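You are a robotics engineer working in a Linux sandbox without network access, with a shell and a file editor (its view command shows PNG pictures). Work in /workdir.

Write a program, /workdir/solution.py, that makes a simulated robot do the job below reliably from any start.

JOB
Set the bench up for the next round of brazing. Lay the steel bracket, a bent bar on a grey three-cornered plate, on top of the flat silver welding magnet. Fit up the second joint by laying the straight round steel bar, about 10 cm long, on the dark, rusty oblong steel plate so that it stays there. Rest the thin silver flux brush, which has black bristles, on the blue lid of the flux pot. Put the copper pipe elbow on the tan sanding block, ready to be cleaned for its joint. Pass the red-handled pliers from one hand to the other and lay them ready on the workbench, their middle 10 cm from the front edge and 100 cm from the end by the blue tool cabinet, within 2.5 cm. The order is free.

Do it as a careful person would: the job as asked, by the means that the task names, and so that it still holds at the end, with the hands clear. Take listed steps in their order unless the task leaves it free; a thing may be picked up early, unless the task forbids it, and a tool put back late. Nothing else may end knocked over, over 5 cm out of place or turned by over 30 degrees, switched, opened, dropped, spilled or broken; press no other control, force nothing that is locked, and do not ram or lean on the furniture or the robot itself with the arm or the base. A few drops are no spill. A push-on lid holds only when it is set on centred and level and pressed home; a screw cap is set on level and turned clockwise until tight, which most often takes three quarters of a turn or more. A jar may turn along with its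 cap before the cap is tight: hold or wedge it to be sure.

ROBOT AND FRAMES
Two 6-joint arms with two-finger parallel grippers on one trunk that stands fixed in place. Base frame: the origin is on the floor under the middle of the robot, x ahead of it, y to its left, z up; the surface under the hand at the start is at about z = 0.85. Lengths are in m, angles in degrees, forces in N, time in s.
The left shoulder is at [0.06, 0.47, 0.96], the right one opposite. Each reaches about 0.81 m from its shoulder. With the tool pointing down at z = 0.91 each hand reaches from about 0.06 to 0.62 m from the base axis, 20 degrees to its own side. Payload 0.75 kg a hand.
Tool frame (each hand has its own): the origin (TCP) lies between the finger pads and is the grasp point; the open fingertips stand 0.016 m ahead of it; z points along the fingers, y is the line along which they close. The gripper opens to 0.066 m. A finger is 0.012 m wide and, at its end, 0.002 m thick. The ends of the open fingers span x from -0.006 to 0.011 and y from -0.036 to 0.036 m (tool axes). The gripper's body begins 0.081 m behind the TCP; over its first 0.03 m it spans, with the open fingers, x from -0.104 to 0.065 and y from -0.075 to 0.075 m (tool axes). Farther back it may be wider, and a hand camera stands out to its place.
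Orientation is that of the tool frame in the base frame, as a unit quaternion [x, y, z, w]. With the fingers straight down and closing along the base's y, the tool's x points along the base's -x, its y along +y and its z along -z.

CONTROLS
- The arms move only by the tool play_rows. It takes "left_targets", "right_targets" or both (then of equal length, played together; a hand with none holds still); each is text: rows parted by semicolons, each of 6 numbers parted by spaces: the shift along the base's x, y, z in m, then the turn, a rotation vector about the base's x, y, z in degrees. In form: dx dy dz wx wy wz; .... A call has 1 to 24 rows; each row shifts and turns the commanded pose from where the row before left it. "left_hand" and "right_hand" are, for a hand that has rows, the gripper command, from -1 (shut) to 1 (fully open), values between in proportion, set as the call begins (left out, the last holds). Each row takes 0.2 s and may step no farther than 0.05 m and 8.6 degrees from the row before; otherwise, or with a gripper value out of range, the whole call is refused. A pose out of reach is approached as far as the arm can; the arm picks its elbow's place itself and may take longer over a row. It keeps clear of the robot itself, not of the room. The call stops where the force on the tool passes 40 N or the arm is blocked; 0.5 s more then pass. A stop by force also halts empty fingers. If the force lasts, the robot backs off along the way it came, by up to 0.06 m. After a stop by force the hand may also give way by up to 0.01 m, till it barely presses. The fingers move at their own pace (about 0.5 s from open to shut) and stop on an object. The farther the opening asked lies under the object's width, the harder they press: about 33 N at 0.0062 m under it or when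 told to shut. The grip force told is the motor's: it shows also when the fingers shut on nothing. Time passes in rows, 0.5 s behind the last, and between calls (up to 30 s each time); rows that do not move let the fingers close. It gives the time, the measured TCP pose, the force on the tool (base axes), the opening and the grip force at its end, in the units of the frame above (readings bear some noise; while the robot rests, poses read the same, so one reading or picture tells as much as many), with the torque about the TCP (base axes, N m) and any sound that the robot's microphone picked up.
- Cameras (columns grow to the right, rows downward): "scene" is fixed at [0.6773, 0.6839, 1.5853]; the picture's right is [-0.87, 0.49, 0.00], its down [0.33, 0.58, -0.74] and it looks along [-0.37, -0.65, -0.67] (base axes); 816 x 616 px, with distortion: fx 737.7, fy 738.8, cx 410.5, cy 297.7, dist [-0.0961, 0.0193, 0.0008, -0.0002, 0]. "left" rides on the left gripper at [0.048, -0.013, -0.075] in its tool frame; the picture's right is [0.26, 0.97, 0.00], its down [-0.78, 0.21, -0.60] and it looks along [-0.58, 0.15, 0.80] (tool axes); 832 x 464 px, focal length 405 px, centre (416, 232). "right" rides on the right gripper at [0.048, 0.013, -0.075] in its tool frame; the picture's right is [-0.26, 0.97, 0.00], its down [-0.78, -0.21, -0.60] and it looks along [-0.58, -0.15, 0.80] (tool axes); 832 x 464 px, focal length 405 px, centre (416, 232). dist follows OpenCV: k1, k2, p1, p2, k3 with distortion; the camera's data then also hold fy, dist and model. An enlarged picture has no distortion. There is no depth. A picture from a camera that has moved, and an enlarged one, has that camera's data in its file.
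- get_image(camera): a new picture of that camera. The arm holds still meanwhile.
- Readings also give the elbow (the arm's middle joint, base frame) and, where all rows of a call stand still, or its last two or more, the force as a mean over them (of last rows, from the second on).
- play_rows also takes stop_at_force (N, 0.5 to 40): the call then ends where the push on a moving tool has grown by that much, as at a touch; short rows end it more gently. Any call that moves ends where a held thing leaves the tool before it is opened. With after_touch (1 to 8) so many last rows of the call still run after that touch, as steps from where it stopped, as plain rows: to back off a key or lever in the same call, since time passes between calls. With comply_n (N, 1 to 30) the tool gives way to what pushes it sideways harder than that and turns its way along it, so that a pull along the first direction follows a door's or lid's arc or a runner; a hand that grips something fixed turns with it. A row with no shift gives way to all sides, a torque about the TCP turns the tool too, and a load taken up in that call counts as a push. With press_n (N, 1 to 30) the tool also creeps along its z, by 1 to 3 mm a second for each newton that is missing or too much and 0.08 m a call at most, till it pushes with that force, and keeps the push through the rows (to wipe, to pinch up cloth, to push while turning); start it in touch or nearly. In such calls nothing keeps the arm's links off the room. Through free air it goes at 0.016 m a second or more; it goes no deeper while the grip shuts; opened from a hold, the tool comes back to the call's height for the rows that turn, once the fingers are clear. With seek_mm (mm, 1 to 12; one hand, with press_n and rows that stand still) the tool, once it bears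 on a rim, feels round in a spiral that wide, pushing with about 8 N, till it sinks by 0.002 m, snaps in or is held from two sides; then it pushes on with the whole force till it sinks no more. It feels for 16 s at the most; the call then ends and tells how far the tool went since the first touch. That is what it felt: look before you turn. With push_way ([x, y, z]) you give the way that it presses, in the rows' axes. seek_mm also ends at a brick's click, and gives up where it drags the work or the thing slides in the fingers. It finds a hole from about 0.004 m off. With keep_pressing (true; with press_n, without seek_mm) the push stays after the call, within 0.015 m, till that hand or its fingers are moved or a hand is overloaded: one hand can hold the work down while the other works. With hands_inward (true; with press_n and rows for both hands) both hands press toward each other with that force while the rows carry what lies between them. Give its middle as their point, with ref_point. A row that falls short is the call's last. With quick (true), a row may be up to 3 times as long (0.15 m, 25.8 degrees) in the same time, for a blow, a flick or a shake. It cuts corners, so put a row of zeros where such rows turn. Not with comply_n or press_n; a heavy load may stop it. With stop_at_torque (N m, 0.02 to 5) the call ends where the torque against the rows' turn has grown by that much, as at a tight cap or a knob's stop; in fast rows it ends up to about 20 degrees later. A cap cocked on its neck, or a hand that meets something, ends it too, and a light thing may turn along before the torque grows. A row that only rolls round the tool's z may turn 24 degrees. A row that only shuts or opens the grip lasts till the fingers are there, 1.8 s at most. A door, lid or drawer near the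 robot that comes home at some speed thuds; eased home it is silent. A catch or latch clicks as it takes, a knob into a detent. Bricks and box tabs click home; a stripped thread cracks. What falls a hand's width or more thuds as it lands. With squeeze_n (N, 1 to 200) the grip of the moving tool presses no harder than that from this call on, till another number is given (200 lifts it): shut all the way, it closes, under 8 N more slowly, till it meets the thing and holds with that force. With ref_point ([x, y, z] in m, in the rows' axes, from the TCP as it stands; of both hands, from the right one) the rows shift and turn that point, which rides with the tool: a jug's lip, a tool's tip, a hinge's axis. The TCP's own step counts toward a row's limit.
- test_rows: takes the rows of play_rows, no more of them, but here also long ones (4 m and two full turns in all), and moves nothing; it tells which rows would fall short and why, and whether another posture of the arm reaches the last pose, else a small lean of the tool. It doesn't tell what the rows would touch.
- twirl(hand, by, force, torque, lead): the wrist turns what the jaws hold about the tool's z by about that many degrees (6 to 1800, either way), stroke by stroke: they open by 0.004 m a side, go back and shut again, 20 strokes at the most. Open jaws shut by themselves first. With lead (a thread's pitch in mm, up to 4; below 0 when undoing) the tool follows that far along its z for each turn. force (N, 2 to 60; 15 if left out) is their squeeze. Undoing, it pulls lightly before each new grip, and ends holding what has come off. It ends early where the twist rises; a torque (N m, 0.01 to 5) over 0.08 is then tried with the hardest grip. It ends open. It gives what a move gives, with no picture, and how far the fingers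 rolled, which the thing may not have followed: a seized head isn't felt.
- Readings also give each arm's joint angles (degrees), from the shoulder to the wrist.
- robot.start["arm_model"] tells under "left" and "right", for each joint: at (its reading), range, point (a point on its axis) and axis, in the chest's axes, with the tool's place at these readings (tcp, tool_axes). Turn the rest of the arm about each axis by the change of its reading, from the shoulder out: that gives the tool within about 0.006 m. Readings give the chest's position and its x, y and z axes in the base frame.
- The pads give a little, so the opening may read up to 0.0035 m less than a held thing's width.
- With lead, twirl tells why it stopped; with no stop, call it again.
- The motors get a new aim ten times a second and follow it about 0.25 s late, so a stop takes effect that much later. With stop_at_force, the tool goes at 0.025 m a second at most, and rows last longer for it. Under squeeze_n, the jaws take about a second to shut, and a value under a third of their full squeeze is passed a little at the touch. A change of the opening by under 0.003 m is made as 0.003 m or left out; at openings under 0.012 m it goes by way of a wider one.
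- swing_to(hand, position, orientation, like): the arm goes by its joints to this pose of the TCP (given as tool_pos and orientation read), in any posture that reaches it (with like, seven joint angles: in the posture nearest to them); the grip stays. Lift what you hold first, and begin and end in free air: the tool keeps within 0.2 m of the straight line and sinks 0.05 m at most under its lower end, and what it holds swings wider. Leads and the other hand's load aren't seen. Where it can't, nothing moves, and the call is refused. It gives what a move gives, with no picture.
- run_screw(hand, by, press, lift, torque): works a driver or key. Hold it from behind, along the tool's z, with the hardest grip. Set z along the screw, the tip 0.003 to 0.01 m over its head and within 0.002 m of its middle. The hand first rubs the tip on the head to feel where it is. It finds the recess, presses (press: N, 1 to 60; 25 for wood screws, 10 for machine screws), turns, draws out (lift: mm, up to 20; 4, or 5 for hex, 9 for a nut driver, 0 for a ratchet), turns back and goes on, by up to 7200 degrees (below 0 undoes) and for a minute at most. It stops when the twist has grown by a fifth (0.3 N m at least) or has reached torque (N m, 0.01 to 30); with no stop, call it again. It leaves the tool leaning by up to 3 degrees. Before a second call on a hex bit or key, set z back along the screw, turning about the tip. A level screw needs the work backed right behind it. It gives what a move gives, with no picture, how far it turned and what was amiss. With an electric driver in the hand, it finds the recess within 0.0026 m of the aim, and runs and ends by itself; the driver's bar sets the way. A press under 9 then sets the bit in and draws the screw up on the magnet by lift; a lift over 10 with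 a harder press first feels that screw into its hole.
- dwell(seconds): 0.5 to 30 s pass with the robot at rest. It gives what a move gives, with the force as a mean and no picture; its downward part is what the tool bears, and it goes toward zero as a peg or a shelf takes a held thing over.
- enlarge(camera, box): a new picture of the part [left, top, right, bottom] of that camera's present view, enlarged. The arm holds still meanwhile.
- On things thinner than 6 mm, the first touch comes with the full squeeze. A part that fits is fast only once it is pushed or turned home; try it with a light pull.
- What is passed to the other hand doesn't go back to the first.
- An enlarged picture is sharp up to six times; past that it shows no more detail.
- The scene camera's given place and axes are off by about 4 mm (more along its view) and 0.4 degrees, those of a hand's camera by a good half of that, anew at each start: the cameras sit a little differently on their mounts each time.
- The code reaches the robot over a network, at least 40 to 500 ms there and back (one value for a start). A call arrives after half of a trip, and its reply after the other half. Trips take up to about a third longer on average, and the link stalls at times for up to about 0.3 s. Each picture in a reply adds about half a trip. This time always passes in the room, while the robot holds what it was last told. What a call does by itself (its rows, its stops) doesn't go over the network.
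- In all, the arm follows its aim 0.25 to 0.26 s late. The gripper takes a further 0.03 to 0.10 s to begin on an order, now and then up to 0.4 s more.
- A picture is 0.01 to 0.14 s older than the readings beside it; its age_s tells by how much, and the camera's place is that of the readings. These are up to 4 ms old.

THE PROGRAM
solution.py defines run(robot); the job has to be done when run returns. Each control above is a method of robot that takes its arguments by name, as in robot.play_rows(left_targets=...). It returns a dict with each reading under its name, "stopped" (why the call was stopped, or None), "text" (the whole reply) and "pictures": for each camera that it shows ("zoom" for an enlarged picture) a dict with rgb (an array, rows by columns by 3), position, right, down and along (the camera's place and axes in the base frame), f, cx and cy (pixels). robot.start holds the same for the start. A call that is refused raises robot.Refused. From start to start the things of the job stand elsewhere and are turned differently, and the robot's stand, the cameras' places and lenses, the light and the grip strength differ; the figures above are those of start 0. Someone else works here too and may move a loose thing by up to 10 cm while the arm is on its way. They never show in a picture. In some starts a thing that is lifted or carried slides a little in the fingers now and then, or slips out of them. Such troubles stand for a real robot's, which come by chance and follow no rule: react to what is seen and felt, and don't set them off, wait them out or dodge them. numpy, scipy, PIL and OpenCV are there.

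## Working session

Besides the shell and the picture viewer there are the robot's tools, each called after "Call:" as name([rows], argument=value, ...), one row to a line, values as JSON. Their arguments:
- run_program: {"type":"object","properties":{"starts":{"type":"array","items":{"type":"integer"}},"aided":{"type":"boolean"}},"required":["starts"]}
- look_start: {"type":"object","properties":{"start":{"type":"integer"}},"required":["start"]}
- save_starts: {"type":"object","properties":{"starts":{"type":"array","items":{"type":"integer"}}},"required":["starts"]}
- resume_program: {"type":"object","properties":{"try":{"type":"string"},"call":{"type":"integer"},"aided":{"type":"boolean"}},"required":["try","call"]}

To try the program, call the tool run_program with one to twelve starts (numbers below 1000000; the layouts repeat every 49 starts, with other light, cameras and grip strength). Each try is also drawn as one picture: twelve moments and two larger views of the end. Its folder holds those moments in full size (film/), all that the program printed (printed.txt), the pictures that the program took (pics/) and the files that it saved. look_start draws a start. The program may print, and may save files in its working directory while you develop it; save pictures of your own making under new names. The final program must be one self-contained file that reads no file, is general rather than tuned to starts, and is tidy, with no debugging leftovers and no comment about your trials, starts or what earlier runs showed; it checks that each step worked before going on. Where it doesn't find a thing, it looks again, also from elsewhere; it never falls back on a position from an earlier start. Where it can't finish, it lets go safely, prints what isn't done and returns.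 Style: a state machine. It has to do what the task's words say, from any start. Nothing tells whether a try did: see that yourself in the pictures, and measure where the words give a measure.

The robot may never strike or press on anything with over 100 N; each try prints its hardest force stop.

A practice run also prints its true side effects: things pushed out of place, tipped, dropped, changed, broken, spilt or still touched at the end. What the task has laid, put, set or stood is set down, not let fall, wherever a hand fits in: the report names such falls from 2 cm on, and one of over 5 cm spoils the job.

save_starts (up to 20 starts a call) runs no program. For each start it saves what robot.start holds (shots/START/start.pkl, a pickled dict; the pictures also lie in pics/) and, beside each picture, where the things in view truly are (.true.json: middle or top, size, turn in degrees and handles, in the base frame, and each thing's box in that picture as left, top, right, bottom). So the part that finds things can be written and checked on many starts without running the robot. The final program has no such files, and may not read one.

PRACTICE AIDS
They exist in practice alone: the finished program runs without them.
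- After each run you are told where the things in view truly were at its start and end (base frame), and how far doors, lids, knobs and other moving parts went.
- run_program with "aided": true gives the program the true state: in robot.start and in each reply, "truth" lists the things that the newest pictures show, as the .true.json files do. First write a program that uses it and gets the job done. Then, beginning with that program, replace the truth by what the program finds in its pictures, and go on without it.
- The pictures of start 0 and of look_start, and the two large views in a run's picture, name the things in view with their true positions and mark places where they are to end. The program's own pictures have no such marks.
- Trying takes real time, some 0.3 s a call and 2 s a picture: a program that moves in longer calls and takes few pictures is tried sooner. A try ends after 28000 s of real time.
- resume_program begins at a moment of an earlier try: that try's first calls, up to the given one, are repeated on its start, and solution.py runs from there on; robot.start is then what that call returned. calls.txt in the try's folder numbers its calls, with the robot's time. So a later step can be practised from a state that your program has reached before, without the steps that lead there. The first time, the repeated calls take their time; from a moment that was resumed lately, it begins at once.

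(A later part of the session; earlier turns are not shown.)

```bash
cd /workdir; cat src/p2_motion.py
```

```text
# ---------------------------------------------------------------------------------------------
# The hand, in mm in the tool frame.

class Mishap(Exception):
    """A step has not gone as planned."""


def tool_axes(yaw, tilt, lean=0.0):
    """Fingers down, their tips swung forward by `tilt` and sideways by `lean`."""
    return Rotation.from_euler("ZXY", (yaw, lean, 180 - tilt), degrees=True).as_matrix()


def prism(*sections):
    """The corners of a body between two sections (x from, x to, y from, y to, z)."""
    return np.array([[[(x, y, z) for y in (y0, y1)] for x in (x0, x1)]
                     for x0, x1, y0, y1, z in sections], float) * MM


def box(x0, x1, y0, y1, z0, z1):
    return prism((x0, x1, y0, y1, z0), (x0, x1, y0, y1, z1))


def skin(corners, spacing):
    """Points all over a prism's faces."""
    blends = []
    for axis in range(3):
        length = np.linalg.norm(np.diff(corners, axis=axis), axis=-1).max()
        shares = np.linspace(0, 1, int(np.ceil(length / spacing)) + 1)
        blends.append(np.c_[1 - shares, shares])
    points = np.einsum("ai,bj,ck,ijkx->abcx", *blends, corners)
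    outer = np.ones(points.shape[:3], bool)
    outer[1:-1, 1:-1, 1:-1] = False
    return points[outer]


FINGER = [prism((-4, 9, 0, 2.5, 16), (-11, 15, 1, 10, -4)),
          prism((-11, 15, 1, 10, -4), (-27, 29, 3, 27, -50)),
          prism((-27, 29, 3, 27, -50), (-22, 22, 3, 27, -76))]
BODY = [box(-30, 30, -77, 77, -75, -110), box(38, 65, -26, 26, -70, -100), box(-32, 32, -32, 32, -110, -235),
        box(-112, -55, -26, 26, -88, -142), box(-55, -30, -15, 15, -112, -140)]
FINGER_SKIN = np.concatenate([skin(part, spacing * MM) for part, spacing in zip(FINGER, (5, 10, 14))])
BODY_SKIN = np.concatenate([skin(part, 15 * MM) for part in BODY])
FINGERTIP = FINGER[0][0].reshape(-1, 3)
WIDEST = 66 * MM


def both_fingers(points, opening):
    points = points.reshape(-1, 3) + (0, opening / 2, 0)
    return [points, points * (1, -1, 1)]


def hand_skin(opening):
    return np.concatenate(both_fingers(FINGER_SKIN, opening) + [BODY_SKIN])


def allowance(points):
    """How far points of the hand may lie from where they are thought to be."""
    return 1.5 * MM + 0.03 * np.linalg.norm(points, axis=1)


# ---------------------------------------------------------------------------------------------
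# The arms.

class Posture:
    """How an arm stands when its readings give this pose."""

    UPPER, FORE, HAND, CRANK = 0.306, 0.300, 0.200, 11.3
    FRICTION = np.array([0.17, 0.42, 0.50, 0.30, 0.33, 0.15])               # degrees
    FRICTION_PER_TORQUE = np.array([0.0, 0.09, 0.0, 0.0, 0.0, 0.0])         # degrees per N m
    SAG = np.array([0.0, 0.175, 0.07, 0.3, 0.3, 0.0])

    def __init__(self, shoulder, pose):
        self.shoulder, self.pose = shoulder, pose
        self.wrist = pose[:3, 3] - self.HAND * pose[:3, 2]
        x, y, z = self.wrist - shoulder
        self.heading, self.span = np.arctan2(y, x), np.sqrt(x * x + y * y + z * z)
        pitch, excess = np.arctan2(np.hypot(x, y), z), self.UPPER ** 2 - self.FORE ** 2
        upper = pitch - np.arccos(np.clip((self.span ** 2 + excess) / (2 * self.UPPER * self.span), -1, 1))
        fore = pitch + np.arccos(np.clip((self.span ** 2 - excess) / (2 * self.FORE * self.span), -1, 1))
        ahead = np.array([np.cos(self.heading), np.sin(self.heading), 0.0])
        self.elbow = shoulder + self.UPPER * (np.sin(upper) * ahead + np.cos(upper) * UP)
        self.links = np.array([np.cos(fore) * ahead - np.sin(fore) * UP, (-ahead[1], ahead[0], 0.0),
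                               np.sin(fore) * ahead + np.cos(fore) * UP])
        local = self.links @ pose[:3, :3]
        self.angles = np.degrees([self.heading, upper, fore - upper, np.arctan2(local[1, 2], local[0, 2]),
                                  np.arccos(np.clip(local[2, 2], -1, 1)),
                                  np.arctan2(local[2, 1], -local[2, 0])]) + (0, -self.CRANK, self.CRANK, 0, 0, 0)

    @classmethod
    def tool_pose(cls, shoulder, angles):
        heading, upper, elbow, twist, bend, roll = angles
        wrist = shoulder + spin("z", heading) @ (cls.UPPER * spin("y", upper + cls.CRANK)[:, 2]
                                                 + cls.FORE * spin("y", upper + elbow)[:, 2])
        axes = spin("ZY", (heading, upper + elbow)) @ spin("ZYZ", (twist, bend, roll))
        return frame(wrist + cls.HAND * axes[:, 2], axes)

    def leeway(self):
        """For each limit: 1 or more well clear of it, 0 as near as is planned, about -0.3 at it."""
        heading, upper, _, twist, bend, roll = self.angles
        return np.array([(0.590 - self.span) / 0.045, (self.span - 0.16) / 0.08, (68 - upper) / 6,
                         (upper + 75) / 20, (120 - abs(heading)) / 20, (100 - abs(twist)) / 50,
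                         (bend - 12) / 20, (123 - bend) / 10, (168 - abs(roll)) / 25,
                         (np.hypot(*(self.wrist - self.shoulder)[:2]) - 0.12) / 0.08])

    def strain(self, least=0.0):
        """0 for an easy posture, more near a limit, infinite with less than the least leeway."""
        leeway = self.leeway()
        stretch = 5 * ramp(self.span, 0.560, 0.590)     # the joints' friction then reads as a great force
        return np.inf if leeway.min() < least else 2 * (np.maximum(1 - leeway, 0) ** 2).sum() + stretch

    def yaw(self):
        """The tool's yaw, counted on through full turns as the last joint goes."""
        about = self.angles[0] - self.angles[5]
        return about + wrap(np.degrees(np.arctan2(-self.pose[0, 1], self.pose[1, 1])) - about)

    def bones(self):
        """Points along the middle of the upper arm and the forearm."""
        return np.r_[np.linspace(self.shoulder, self.elbow, 8), np.linspace(self.elbow, self.wrist, 10)]

    def sleeve(self):
        """Points all round the upper arm and the forearm."""
        ring = 0.045 * np.r_[np.eye(3), -np.eye(3)]
        return (self.bones()[:, None] + ring).reshape(-1, 3)

    def joints(self):
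        """The joints' axes, and a point on each."""
        twist = np.radians(self.angles[3])
        bend_axis = np.cos(twist) * self.links[1] - np.sin(twist) * self.links[0]
        return (np.array([UP, self.links[1], self.links[1], self.links[2], bend_axis, self.pose[:3, 2]]),
                np.array([self.shoulder, self.shoulder, self.elbow] + [self.wrist] * 3))

    def jacobian(self):
        axes, pivots = self.joints()
        return np.c_[np.cross(axes, self.pose[:3, 3] - pivots), axes].T

    def lag(self, directions):
        """By how many degrees weight and friction keep joints that move so from their commands."""
        axes, pivots = self.joints()
        middles = (self.shoulder + self.elbow) / 2, (self.elbow + self.wrist) / 2, (self.wrist + self.pose[:3, 3]) / 2
        torques = sum(np.cross(middle - pivots, -weight * UP) * (np.arange(6) < borne)[:, None]
                      for middle, weight, borne in zip(middles, (7.8, 7.8, 9.8), (2, 3, 6)))
        torques = (torques * axes).sum(1)
        return directions * (self.FRICTION + self.FRICTION_PER_TORQUE * np.abs(torques)) - self.SAG * torques


def spot_jacobian(camera, spots, pivot):
    """How spots seen on the bench move with a twist of the camera about a pivot."""
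    rays = spots - camera
    moves = np.concatenate([np.tile(np.eye(3), (len(spots), 1, 1)),
                            np.cross(np.eye(3), (spots - pivot)[:, None])], 1)
    moves -= moves[..., 2:] * (rays / rays[:, 2:])[:, None]
    return moves[..., :2].transpose(0, 2, 1).reshape(-1, 6)


class Calibration:
    """A Kalman filter for how far the hands are from their readings, and the map from the room.

    The unknowns are in units of their usual sizes: six for the fixed camera and, for each arm,
    offsets and sags of the joints, a twist of the hand, one of its camera and a passing rest.
    """

    DEGREE = np.radians(1.0)
    SCENE = np.repeat([5 * MM, 0.4 * DEGREE], 3)
    HAND = np.repeat([8 * MM, 0.5 * DEGREE], 3)
    MOUNT = np.r_[2.5 * MM, 2 * MM, 2.5 * MM, [0.25 * DEGREE] * 3]
    REST = np.repeat([1.0 * MM, 0.3 * DEGREE], 3)
    NOISE = np.repeat([0.7 * MM, 0.3 * DEGREE], 3)
    PER_ARM = 27

    def __init__(self, scene_position):
        self.scene_position = scene_position
        self.values = np.zeros(6 + 2 * self.PER_ARM)
        self.spread = np.eye(len(self.values))
        self.last = {}

    def map_error(self, spots):
        return -spot_jacobian(self.scene_position, spots, self.scene_position) * self.SCENE

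    def on_map(self, spot):
        """Where a spot on the bench lies on the map."""
        return spot + np.r_[self.map_error(spot[None]) @ self.values[:6], 0]

    def kept(self, arm, posture):
        """The share of the passing rest that holds at this posture."""
        change = posture.angles - self.last.get(arm, np.inf)
        return np.exp(-0.5 * (change ** 2).sum() / 25 ** 2)

    def effects(self, arm, posture, camera):
        """The twist of the tool, or of the tool as its camera tells it, for each unknown."""
        tool, jacobian = posture.pose[:3, 3], posture.jacobian()
        axes = np.kron(np.eye(2), posture.pose[:3, :3])
        spots = np.r_[tool[:2], BENCH_Z] + 0.06 * STAR
        above = np.r_[tool[:2], max(tool[2], BENCH_Z) + 0.08]
        effects = np.zeros((6, len(self.values)))
        effects[:, :6] = np.linalg.lstsq(spot_jacobian(above, spots, tool), self.map_error(spots), None)[0]
        sagging = jacobian[:, [1, 2, 4]]
        effects[:, self.own(arm)] = np.c_[
            jacobian * 2 * self.DEGREE, sagging * sagging[2] * 2 * self.DEGREE, axes * self.HAND,
            axes * self.MOUNT * camera, np.diag(self.REST) * self.kept(arm, posture)]
        return effects

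    def own(self, arm):
        first = 6 + self.PER_ARM * (arm.side == "right")
        return slice(first, first + self.PER_ARM)

    def error(self, arm, posture, camera=False, mapped=True):
        first = 0 if mapped else 6
        return self.effects(arm, posture, camera)[:, first:] @ self.values[first:]

    def doubt(self, arm, posture):
        """By how many degrees the camera may be turned from where it is expected."""
        effects = self.effects(arm, posture, True)[3:]
        return 2.5 * np.degrees(np.sqrt(np.diag(effects @ self.spread @ effects.T).max()))

    def update(self, arm, camera, rows, measured, noise):
        """Takes in a measure of these rows of the error, unless it is far out. Tells whether it did."""
        posture = arm.posture
        kept, stop = np.ones(len(self.values)), self.own(arm).stop
        kept[stop - 6:stop] = self.kept(arm, posture)
        self.values *= kept
        self.spread = self.spread * np.outer(kept, kept) + np.diag(1 - kept ** 2)
        self.last[arm] = posture.angles
        effects = self.effects(arm, posture, camera)[rows]
        surprise = measured - effects @ self.values
        weight = np.linalg.inv(effects @ self.spread @ effects.T + noise)
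        if surprise @ weight @ surprise > 120:
            return False
        gain = self.spread @ effects.T @ weight
        self.values += gain @ surprise
        self.spread -= gain @ effects @ self.spread
        return True

    def learn(self, arm, camera, fix):
        """Takes in how a fix differs from the camera's pose as read."""
        reading = arm.reading
        twist = twist_between(reading, fix.view.pose @ np.linalg.inv(camera) @ reading)
        lever = np.eye(6)
        lever[:3, 3:] = np.cross(np.eye(3), reading[:3, 3] - camera[:3, 3]).T
        return self.update(arm, True, np.s_[:], twist, lever @ fix.spread @ lever.T + np.diag(self.NOISE ** 2))

    def feel(self, arm, height):
        """Takes in that the fingertips have met a surface this much higher than was expected."""
        self.update(arm, False, np.s_[2:3], self.error(arm, arm.posture)[2] - height, (1.2 * MM) ** 2)


class Arm:
    """One arm. Its poses are given on the map; only `reading` is as the robot reports it."""

    BRISK, CAREFUL, GENTLE = (0.040, 8.0), (0.022, 6.0), (0.006, 3.0)      # m and degrees a row
    PLAY = np.array([0.08, 0.08, 0.12, 0.25, 0.25, 0.25])                  # no joint turns back for less

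    def __init__(self, robot, side, readings, calibration):
        self.robot, self.side, self.readings, self.calibration = robot, side, readings, calibration
        self.shoulder = np.add(readings["chest position"], readings["arm_model"][side]["point"][1])
        self.sign, self.partner = np.sign(self.shoulder[1]), None
        camera = View.of(readings["pictures"][side], 1.0)
        self.camera = camera.at(np.linalg.inv(self.reading) @ camera.pose)      # in the tool frame
        self.forget_command()

    @property
    def reading(self):
        axes = Rotation.from_quat(self.readings[f"{self.side}_orientation"]).as_matrix()
        return frame(self.readings[f"{self.side}_tool_pos"], axes)

    @property
    def posture(self):
        return Posture(self.shoulder, self.reading)

    @property
    def pose(self):
        return nudged(self.reading, self.calibration.error(self, self.posture))

    @property
    def width(self):
        return self.readings[f"{self.side}_width"]

    @property
    def push(self):
        """The upward force on the tool, with the joints' friction."""
        return self.readings[f"{self.side}_contact_force"][2]

    def posture_for(self, pose):
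        posture = Posture(self.shoulder, pose)
        for _ in range(2):
            posture = Posture(self.shoulder, nudged(pose, -self.calibration.error(self, posture)))
        return posture

    def way(self, start, end, pace):
        """Poses from one to the other, easing in and out, without passing the last joint's stop."""
        yaws = [Posture(self.shoulder, pose).yaw() for pose in (start, end)]
        first, last = (spin("z", -yaw) @ pose[:3, :3] for yaw, pose in zip(yaws, (start, end)))
        bend = Rotation.from_matrix(last @ first.T).as_rotvec()
        shift, turn = end[:3, 3] - start[:3, 3], yaws[1] - yaws[0]
        rows = max(np.linalg.norm(shift) / pace[0], np.linalg.norm(np.degrees(bend) + turn * UP) / pace[1])
        shares = np.r_[0, 0.4, np.ones(int(rows)), 0.6].cumsum() if rows > 1 else np.arange(2.0)
        return [frame(start[:3, 3] + share * shift,
                      spin("z", yaws[0] + share * turn) @ Rotation.from_rotvec(share * bend).as_matrix() @ first)
                for share in shares / shares[-1]]

    def play(self, commands, **more):
        """Takes the commanded pose through these poses, in rows that are short enough."""
        rows = []
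        for command in commands:
            row = twist_between(self.command, command) * np.repeat([1, np.degrees(1)], 3)
            count = 1 + int(max(np.linalg.norm(row[:3]) / 0.049, np.linalg.norm(row[3:]) / 8.5))
            rows += [" ".join(f"{value:.5f}" for value in row / count)] * count
            self.command = command
        for first in range(0, len(rows), 24):
            targets = {f"{self.side}_targets": ";".join(rows[first:first + 24])}
            self.readings.update(self.robot.play_rows(**targets, **more))
            if self.readings["stopped"]:
                self.forget_command()
                self.partner.forget_command()
                raise Mishap(f"the {self.side} arm stopped: {self.readings['stopped']}")

    def forget_command(self):
        """Takes a guess for the commanded pose."""
        self.directions, self.offsets, self.anchored = np.zeros(6), np.zeros(6), False
        self.command = Posture.tool_pose(self.shoulder, self.posture.angles + self.posture.lag(0))

    def anchor(self):
        """In free air: makes the commanded pose the one that is guessed."""
        if not self.anchored:
            self.forget_command()
            self.readings.update(self.robot.swing_to(
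                hand=self.side, position=self.command[:3, 3].tolist(), like=self.readings[f"{self.side}_joint angles"],
                orientation=Rotation.from_matrix(self.command[:3, :3]).as_quat().tolist()))
            self.anchored = True

    def commands_for(self, poses, start):
        """What leads the readings from `start` through these poses: each joint is commanded ahead by its lag."""
        first, commands = Posture(self.shoulder, start), []
        angles = first.angles
        for pose in poses:
            posture = Posture(self.shoulder, pose)
            change = posture.angles - angles
            directions = np.where(np.abs(change) > self.PLAY, np.sign(change), self.directions)
            if not commands and (directions != self.directions).any():
                commands.append(angles + first.lag(directions))
            angles = np.where(change * directions > 0, posture.angles, angles)
            self.directions = directions
            commands.append(angles + posture.lag(directions))
        return [Posture.tool_pose(self.shoulder, command + self.offsets) for command in commands]

    def move(self, goal, pace, tolerance=np.inf):
        """Goes straight to a pose through free air, and mends up to three times what is left of it."""
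        target = self.posture_for(goal).pose
        for _ in range(4):
            self.play(self.commands_for(self.way(self.reading, target, pace)[1:], self.reading))
            lag = Posture(self.shoulder, self.command).angles - self.posture.angles
            self.offsets = np.clip(lag - self.posture.lag(self.directions), -2.5, 2.5)
            self.anchored &= np.abs(self.offsets).max() < 2.0
            left = distance_between(self.reading, target)
            if left > 50 * MM:
                self.anchored = False
                self.anchor()
                raise Mishap(f"the {self.side} arm has fallen short")
            if left < tolerance:
                break

    def touch_down(self, goal):
        """Sinks till the fingertips or the load rest on something. Gives the height over the goal."""
        self.move(shifted(goal, 20 * MM * UP), self.GENTLE, 3 * MM)
        self.move(shifted(goal, 9 * MM * UP), self.GENTLE)
        least = np.clip(np.linalg.norm((goal[:3, 3] - self.shoulder)[:2]) / 200, MM, 2 * MM)
        aim, free, height = self.reading, np.clip(self.push, 6, 10), self.pose[2, 3] - goal[2, 3]
        behind = min(height - 9 * MM, 0)
        while height > -14 * MM:
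            step = np.clip(height - 4 * MM, least, 3 * least)
            self.play(self.commands_for([shifted(aim, -step * UP)], aim))
            aim, sunk = shifted(aim, -step * UP), height - (self.pose[2, 3] - goal[2, 3])
            height, behind = height - sunk, behind + step - max(sunk, 0)
            if sunk > 0.8 * MM:
                behind = min(behind, 0.9 * MM)
            if behind > 2.6 * least or (step - sunk > 0.8 * MM and self.push > free + 6):
                return height
        raise Mishap(f"the {self.side} hand has met no surface")

    def relax(self):
        """Takes most of the push off what the hand rests on, without lifting it."""
        posture = self.posture
        angles = posture.angles + posture.lag(-0.4 * self.directions) + self.offsets
        self.play([Posture.tool_pose(self.shoulder, angles)])

    def ease_off(self):
        """Raises the command bit by bit, till the hand just leaves what it presses on."""
        height = self.reading[2, 3]
        command = self.commands_for([shifted(self.reading, 4 * MM * UP)], self.reading)[-1]
        for short in np.arange(7, -8, -1.5) * MM:
            self.play([shifted(command, -short * UP)])
            if self.reading[2, 3] > height + 0.4 * MM:
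                break

    def set_opening(self, opening):
        self.play([self.command] * 3, **{f"{self.side}_hand": float(np.clip(2 * opening / WIDEST - 1, -1, 1))})

    def solids(self, fingers_only=False):
        """Convex sets of points that cover the arm as it stands."""
        pose, posture = self.pose, self.posture
        solids = [carry(pose, points) for part in FINGER for points in both_fingers(part, self.width)]
        if not fingers_only:
            cube = box(-45, 45, -45, 45, -45, 45).reshape(-1, 3)
            solids += [carry(pose, part.reshape(-1, 3)) for part in BODY]
            solids += [np.r_[cube + posture.elbow, cube + end] for end in (posture.shoulder, posture.wrist)]
        return solids
```

```bash
cd /workdir; cat src/p3_plan.py; cat src/dev.py; cat build.sh
```

```text
# ---------------------------------------------------------------------------------------------
# The bench as it is known, and plans for the hands.

SUPPORTS = {BRACKET: MAGNET, BAR: PLATE, ELBOW: BLOCK, PLIERS: None, BRUSH: LID}     # in order of work
SEARCH_ORDER = (LID, BLOCK, PLIERS, MAGNET, BRICK, PLATE, BRACKET, ELBOW, BRUSH, BAR)
FROM_FRONT, FROM_END = 0.10, 1.00           # where the pliers are laid
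HOVER = 35 * MM
CRUISE = BENCH_Z + 0.085                    # a hand on its way clears any loose thing at this height


@dataclass
class Grasp:
    arm: Arm
    shape: Shape
    grip: Grip
    opening: float
    hold: np.ndarray        # the tool's pose in the thing's frame
    cost: float
    kind: tuple             # shared by grasps that are much alike

    @property
    def pad(self):
        """The point between the pads, in the thing's frame."""
        return np.r_[np.multiply(self.grip.point, MM), self.shape.level]

    def load_pose(self):
        return self.arm.pose @ np.linalg.inv(self.hold)

    def hanging(self):
        """Balls that fill the thing as low as it may hang, in its own frame."""
        balls = self.shape.balls[::2].copy()
        balls[:, 2] -= self.grip.droop * np.linalg.norm(balls[:, :2] - self.pad[:2], axis=1)
        return balls

    def over(self, where):
        """The tool's pose with the thing held clear over a place."""
        return shifted(where @ self.hold, max(HOVER, 5 * MM - self.hanging()[:, 2].min()) * UP)


@dataclass
class Plan:
    grasp: Grasp
    place: np.ndarray       # the thing's pose at the end
    cost: float
    taker: Grasp = None     # the other hand's grasp and the thing's pose while it is passed
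    meeting: np.ndarray = None


def cheapest(options, rate):
    """The best of (least cost, option) pairs and its cost, with what `rate` adds to that."""
    best, least = None, np.inf
    for cost, option in sorted(options, key=lambda pair: pair[0]):
        if cost >= least:
            break
        cost += rate(option)
        if cost < least:
            best, least = option, cost
    return best, least


def crowding(gap, wanted):
    """The cost of having less room than is wanted."""
    return np.inf if gap < -3 * MM else 10 * ramp(gap, wanted, -3 * MM) ** 2


def turn_between(first, second):
    return np.degrees(np.linalg.norm(twist_between(first, second)[3:]))


def backed(pose, distance):
    return shifted(pose, -distance * pose[:3, 2])


class Planner:
    def __init__(self, arms):
        self.arms = arms
        self.things = {}        # shape: pose on the map
        self.front = None       # x of the bench's front edge
        self.goal = None        # of the pliers
        self.failures = Counter()       # by the kind of grasp

    def middle(self, shape):
        return carry(self.things[shape], shape.middle)

    def target(self, shape):
        """Where the thing's middle is to lie, or None if that is not known."""
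        support = SUPPORTS[shape]
        if support is None:
            return self.goal
        return self.middle(support) + support.top * UP if support in self.things else None

    def gap(self, points, margins, skip=()):
        """The least distance of points, less their margins, from the things on the bench."""
        low, high = points.min(0) - 0.09, points.max(0) + 0.09
        gaps = [(shape.gaps(pose, points) - margins).min() for shape, pose in self.things.items()
                if shape not in skip and pose[2, 3] + shape.top + shape.crown > low[2]
                and (np.abs(pose[:2, 3].clip(low[:2], high[:2]) - pose[:2, 3]) < shape.radius).all()]
        return min(gaps, default=0.04)

    def room(self, posture, pose, opening, skip=(), load=None):
        """The gap between an arm with its load and what stands about."""
        hand = hand_skin(opening)
        points, margins = carry(pose, hand), allowance(hand)
        gap = min((points[:, 2] - margins)[-len(BODY_SKIN):].min() - BENCH_Z, self.gap(points, margins, skip),
                  self.gap(posture.bones(), 0.05, skip))
        if load:
            balls = load.hanging()
            points = carry(pose @ np.linalg.inv(load.hold), balls[:, :3])
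            gap = min(gap, self.gap(points, balls[:, 3] + 3 * MM, skip))
        return gap

    def rate(self, arm, pose, opening, wanted, skip=(), load=None):
        """The cost of having a hand at a pose."""
        if Posture(arm.shoulder, pose).span > 0.63:
            return np.inf
        posture = arm.posture_for(pose)
        strain = posture.strain()
        if strain == np.inf:
            return strain
        return strain + crowding(self.room(posture, pose, opening, skip, load), wanted)

    def rate_contact(self, grasp, where, skip):
        """The cost of holding a thing where it lies, and of hovering over that."""
        pose = where @ grasp.hold
        cost = self.rate(grasp.arm, pose, grasp.opening, 14 * MM, skip)
        if cost < np.inf:
            cost += 0.5 * grasp.arm.posture_for(grasp.over(where)).strain()
        return cost

    def grasps(self, shape, arm):
        """All ways to take a thing with the fingertips down on what bears it."""
        leans, narrowings = ((0,), (0,)) if shape is PLIERS else ((0, -10, 10), (0, 1))
        for grip, flip, tilt, lean, narrow in itertools.product(
                shape.grips, (-90, 90), (0, 12, -12, 24, -24, 34, -34, 42, 49), leans, narrowings):
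            axes = tool_axes(grip.closing + flip, tilt, lean)
            opening = (grip.opening - narrow * 0.4 * (grip.opening - grip.width)) * MM
            height = -(np.concatenate(both_fingers(FINGERTIP, grip.width * MM)) @ axes[2]).min()
            pad = np.r_[np.multiply(grip.point, MM), shape.level]
            hold = frame(pad + axes[:, 2] * (height - pad[2]) / axes[2, 2], axes)
            hand = hand_skin(opening)
            gap = (shape.gaps(np.eye(4), carry(hold, hand)) - allowance(hand)).min()
            cost = (grip.cost + (tilt / 28) ** 2 + 0.5 * (tilt > 45) + 0.6 * abs(lean) + 1.5 * narrow
                    + 0.5 * crowding(gap, 4 * MM))
            kind = arm, shape, grip.point, flip, np.sign(tilt)
            if cost < np.inf:
                yield Grasp(arm, shape, grip, opening, hold, cost + max(self.failures[kind] - 1, 0), kind)

    def places(self, shape):
        """The poses in which a thing may end, with their costs."""
        support, target, places = SUPPORTS[shape], self.target(shape), []
        shifts = np.r_[[np.zeros(3)], 12 * MM * STAR, 24 * MM * STAR] if support else np.zeros((1, 3))
        under = self.things[support] if support else np.eye(4)
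        for shift in shifts @ under[:3, :3].T:
            if support and support.beside(under, (target + shift)[None])[0] > -22 * MM:
                continue
            for yaw in range(0, 360, 20 if shift.any() else 10):
                axes = spin("z", yaw + yaw_of(under))
                place = frame(target + shift - axes @ shape.middle, axes)
                points, radii = carry(place, shape.balls[:, :3]), shape.balls[:, 3]
                cost = crowding(self.gap(points, radii + 3 * MM, (shape, support)), 20 * MM)
                if support:
                    overhang = support.beside(under, points) + radii + 6 * MM
                    cost += 600 * np.maximum(overhang, 0).mean() * (support is not LID)
                    cost += 2 * ramp(self.gap(points * (1, 1, 0), radii, (shape, support)), 15 * MM, 0)
                places.append((cost + (500 if support is LID else 150) * np.linalg.norm(shift), place))
        return places

    def rate_carry(self, grasp, start, end):
        """The cost of the turn and the postures on the way of a thing from one pose to another."""
        arm = grasp.arm
        postures = [Posture(arm.shoulder, pose) for pose in arm.way(grasp.over(start), grasp.over(end), (0.10, 30))]
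        turn = abs(postures[-1].yaw() - postures[0].yaw())
        return turn / 120 + max((posture.strain(-0.1) for posture in postures[1:-1]), default=0) / 10

    def place_for(self, grasp, places, start=None):
        """The best place for a thing that is held so and comes from the pose `start`, and its cost."""
        if not places:
            return None, np.inf
        shape, support = grasp.shape, SUPPORTS[grasp.shape]
        costs, poses = (np.array(column) for column in zip(*places))
        wrists = (poses @ backed(grasp.hold, Posture.HAND))[:, :3, 3]
        costs[np.linalg.norm(wrists - grasp.arm.shoulder, axis=1) > 0.62] = np.inf
        skip = (shape,)
        if poses[0, 2, 3] > BENCH_Z + MM:
            skip = (shape, support)
            tips = (poses @ np.r_[grasp.pad, 1])[:, :3]
            costs += 3 * ramp(support.beside(self.things[support], tips), -12 * MM, 0)
        turns = np.zeros(len(poses))
        if start is not None:
            turns = np.abs(wrap(np.degrees(np.arctan2(poses[:, 1, 0], poses[:, 0, 0])) - yaw_of(start))) / 120

        def rate(index):
            cost = self.rate_contact(grasp, poses[index], skip)
            if cost < np.inf and start is not None:
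                cost += self.rate_carry(grasp, start, poses[index]) - turns[index]
            return cost

        best, cost = cheapest(zip(costs + turns, range(len(poses))), rate)
        return None if best is None else poses[best], cost

    def plan(self, shape, arms, places):
        """The best way to take a thing to one of these places with one of these arms, or None."""
        start, ends = self.things[shape], {}

        def rate(grasp):
            cost = self.rate_contact(grasp, start, (shape,))
            if cost < np.inf:
                ends[id(grasp)], more = self.place_for(grasp, places, start)
                cost += more
            return cost

        grasp, cost = cheapest([(grasp.cost, grasp) for arm in arms for grasp in self.grasps(shape, arm)], rate)
        return grasp and Plan(grasp, ends[id(grasp)], cost)

    def onward(self, shape, arms):
        """The grasps, with their costs, by which a thing is best laid down where it is to end."""
        ends, best = self.places(shape), []
        for arm in arms:
            grasps = [(grasp.cost + self.place_for(grasp, ends)[1], grasp)
                      for grasp in self.grasps(shape, arm)]
            best += sorted(grasps, key=lambda pair: pair[0])[:4]
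        return best

    def free_spots(self, shape):
        """Poses on the bench, with their costs, in which a thing would lie clear of the others."""
        spots = []
        for x, y, yaw in itertools.product(np.arange(0.08, 0.29, 0.04), np.arange(-0.25, 0.26, 0.05),
                                           range(0, 360, 45)):
            spot = lying(self.front + x, y, BENCH_Z, yaw)
            points = carry(spot, shape.balls[:, :3])
            cost = crowding(self.gap(points, shape.balls[:, 3] + 10 * MM, (shape,)), 30 * MM)
            if cost < 3 and points[:, 0].min() > self.front + 0.03:
                spots.append((cost, spot))
        return spots

    def plan_relay(self, shape, arms, onward):
        """A way to a free spot on the bench at which one of the onward grasps can be made, or None."""
        spots = [(2 + cost + cheapest(onward, lambda grasp: self.rate_contact(grasp, spot, (shape,)))[1], spot)
                 for cost, spot in self.free_spots(shape)]
        return self.plan(shape, arms, spots)

    def plan_passing(self, shape, giver, start=None):
        """The best way for one hand to hold a thing and for the other to lay it down, or None."""
        picks = [(grasp.cost + (0 if start is None else self.rate_contact(grasp, start, (shape,))), grasp)
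                 for grasp in self.grasps(shape, giver)]
        picks, places, pairs = [pick for pick in picks if pick[0] < np.inf], self.places(shape), []
        for grasp in self.grasps(shape, giver.partner) if picks else ():
            place, cost = self.place_for(grasp, places)
            pairs += [(first + grasp.cost + cost, Plan(pick, place, 0, grasp)) for first, pick in picks
                      if np.linalg.norm(pick.pad - grasp.pad) > 35 * MM]

        def rate(plan):
            cost = 2 * crowding(self.between_hands(plan.grasp, plan.taker), 22 * MM)
            if cost < np.inf:
                plan.meeting, more = self.meeting_for(plan, start)
                cost += more
            return cost

        plan, cost = cheapest(pairs, rate)
        if plan:
            plan.cost = cost
        return plan

    @staticmethod
    def between_hands(giver, taker):
        """The least gap between two hands while the one comes and the other goes."""
        hand = hand_skin(WIDEST)
        first, second = (np.concatenate([carry(backed(grasp.hold, step), hand) for step in steps])
                         for grasp, steps in ((giver, (0, 0.03)), (taker, (0,))))
        coming = cKDTree(first[:len(hand)]).query(carry(backed(taker.hold, 0.03), hand))[0].min()
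        return min(cKDTree(first).query(second)[0].min(), coming) - 12 * MM

    def meeting_for(self, plan, start):
        """A pose for the thing, low over the bench, at which both hands can hold it."""
        shape = plan.grasp.shape

        def rate(meeting):
            cost = 0.0
            for grasp in plan.taker, plan.grasp:
                pose = meeting @ grasp.hold
                if cost < np.inf:
                    cost += self.rate(grasp.arm, pose, WIDEST, 25 * MM, (shape,), grasp)
                if cost < np.inf:
                    cost += 0.5 * grasp.arm.posture_for(backed(pose, 0.06)).strain()
            if cost < np.inf and start is not None:
                cost += 0.5 * (self.rate_carry(plan.grasp, start, meeting)
                               + self.rate_carry(plan.taker, meeting, plan.place))
            return cost

        options = [(15 * height + 3 * np.hypot(x, y) + abs(turn) / 90,
                    frame(self.goal + (x, y, height), spin("z", turn) @ plan.place[:3, :3]))
                   for x, y, height, turn in itertools.product(
                       (0.0, 0.04), (0.0, 0.05, 0.10, 0.15), (0.045, 0.07, 0.10), (0, -20, 20, -45, 45))]
        return cheapest(options, rate)

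    def viewpoint(self, arm, shape, like):
        """A pose, turned much like the given one, from which the hand's camera sees all of a thing."""
        point, points = self.middle(shape), carry(self.things[shape], shape.balls[:, :3])
        yaw = np.degrees(np.arctan2(-like[0, 1], like[1, 1]))
        tilt = np.degrees(np.arctan2(-like[2, 0], -like[2, 2]))
        outward = wrap(np.degrees(arm.posture_for(like).heading) - yaw)
        options = []
        for share, lean, slant, distance in itertools.product(
                (0, 0.5, 1), {0, 12, 24, round(tilt)}, (26, 32, 38, 46), (0.20, 0.17, 0.24)):
            axes = tool_axes(yaw + share * outward, lean)
            ray = axes @ spin("y", -slant) @ unit(np.array([0, -5 * arm.camera.pose[1, 3], 1]))
            pose = frame(point - distance * ray - axes @ arm.camera.pose[:3, 3], axes)
            cut = (arm.camera.at(pose @ arm.camera.pose).project(points)[:, 1] < 35).mean()
            if pose[2, 3] > point[2] + 0.055:
                options.append((share * abs(outward) / 40 + abs(lean - tilt) / 25 + abs(distance - 0.2) * 15
                                + max(lean + slant - 30, 0) / 10 + 25 * cut, pose))
        return cheapest(options, lambda pose: self.rate(arm, pose, arm.width, 30 * MM))[0]

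    def route(self, arm, goal, load):
        """Poses by way of which the hand goes to a goal, as low as is clear of everything."""
        start, opening, partner = arm.pose, arm.width, arm.partner
        hand = hand_skin(opening)
        other = cKDTree(np.r_[carry(partner.pose, hand_skin(partner.width)), partner.posture.sleeve()])

        def within_reach(pose, height):
            pose = shifted(pose, max(height - pose[2, 3], 0) * UP)
            posture = arm.posture_for(pose)
            inward = unit((arm.shoulder - posture.wrist) * (1, 1, 0))
            return shifted(pose, 1.3 * max(posture.span - 0.565, 0) * inward)

        def rate(corners):
            cost = 0.0
            for first, second in zip([start] + corners, corners):
                poses = arm.way(first, second, (0.025, 12))
                for before, pose in zip(poses, poses[1:]):
                    posture = arm.posture_for(pose)
                    apart = other.query(np.r_[carry(pose, hand), posture.sleeve()], distance_upper_bound=0.06)[0]
                    gap = min(self.room(posture, pose, opening, (), load), apart.min() - 20 * MM)
                    trouble = 25 * crowding(max(gap, -3 * MM), 25 * MM) + 1e4 * max(-gap, 0)
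                    cost += distance_between(before, pose) * (trouble + min(2 * posture.strain(-0.2), 1200))
            return cost

        options, lowest = [], min(start[2, 3], goal[2, 3])
        if np.linalg.norm((goal - start)[:2, 3]) > 0.07:
            lowest = max(lowest, CRUISE)
        for rise in np.arange(0, max(1.10 - lowest, 0.01), 0.025):
            up, over = within_reach(start, lowest + rise), within_reach(goal, lowest + rise)
            half = arm.way(up, over, (0.01, 2))
            half = half[len(half) // 2]
            if not load:
                half = frame(half[:3, 3], tool_axes(Posture(arm.shoulder, half).yaw(), 0))
            aside = (0, 0.12 * arm.sign, 0)
            detours = shifted(half, (min(0.36 - half[0, 3], 0.10), 0, 0)), shifted(up, aside), shifted(over, aside)
            options += [(6 * rise, [up, over, goal])] + [(6 * rise + 2, [up, by, over, goal]) for by in detours]
        corners, cost = cheapest(options, rate)
        if cost > 40:
            raise Mishap(f"no clear way for the {arm.side} hand")
        return [second for first, second in zip([start] + corners, corners)
                if np.abs(twist_between(first, second)).max() > 1e-4]


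# ---- dev hook ----
import pickle as _pickle, time as _time, os as _os, sys as _sys
_sys.path.insert(0, '/workdir/tools')
import devhook as _devhook
_plain_run = run
def run(robot):
    _devhook.run(globals(), _plain_run, robot)
#!/bin/sh
# build.sh [dev]: joins the parts into solution.py
cd /workdir; cat src/p1_vision.py src/p2_motion.py src/p3_plan.py src/p4_job.py > solution.py
[ "$1" = dev ] && cat src/dev.py >> solution.py
cat src/p1_vision.py src/p2_motion.py src/p3_plan.py src/p4_job.py > tools/sol.py
python3 -c "import ast;ast.parse(open('/workdir/solution.py').read())"; wc -l solution.py
```

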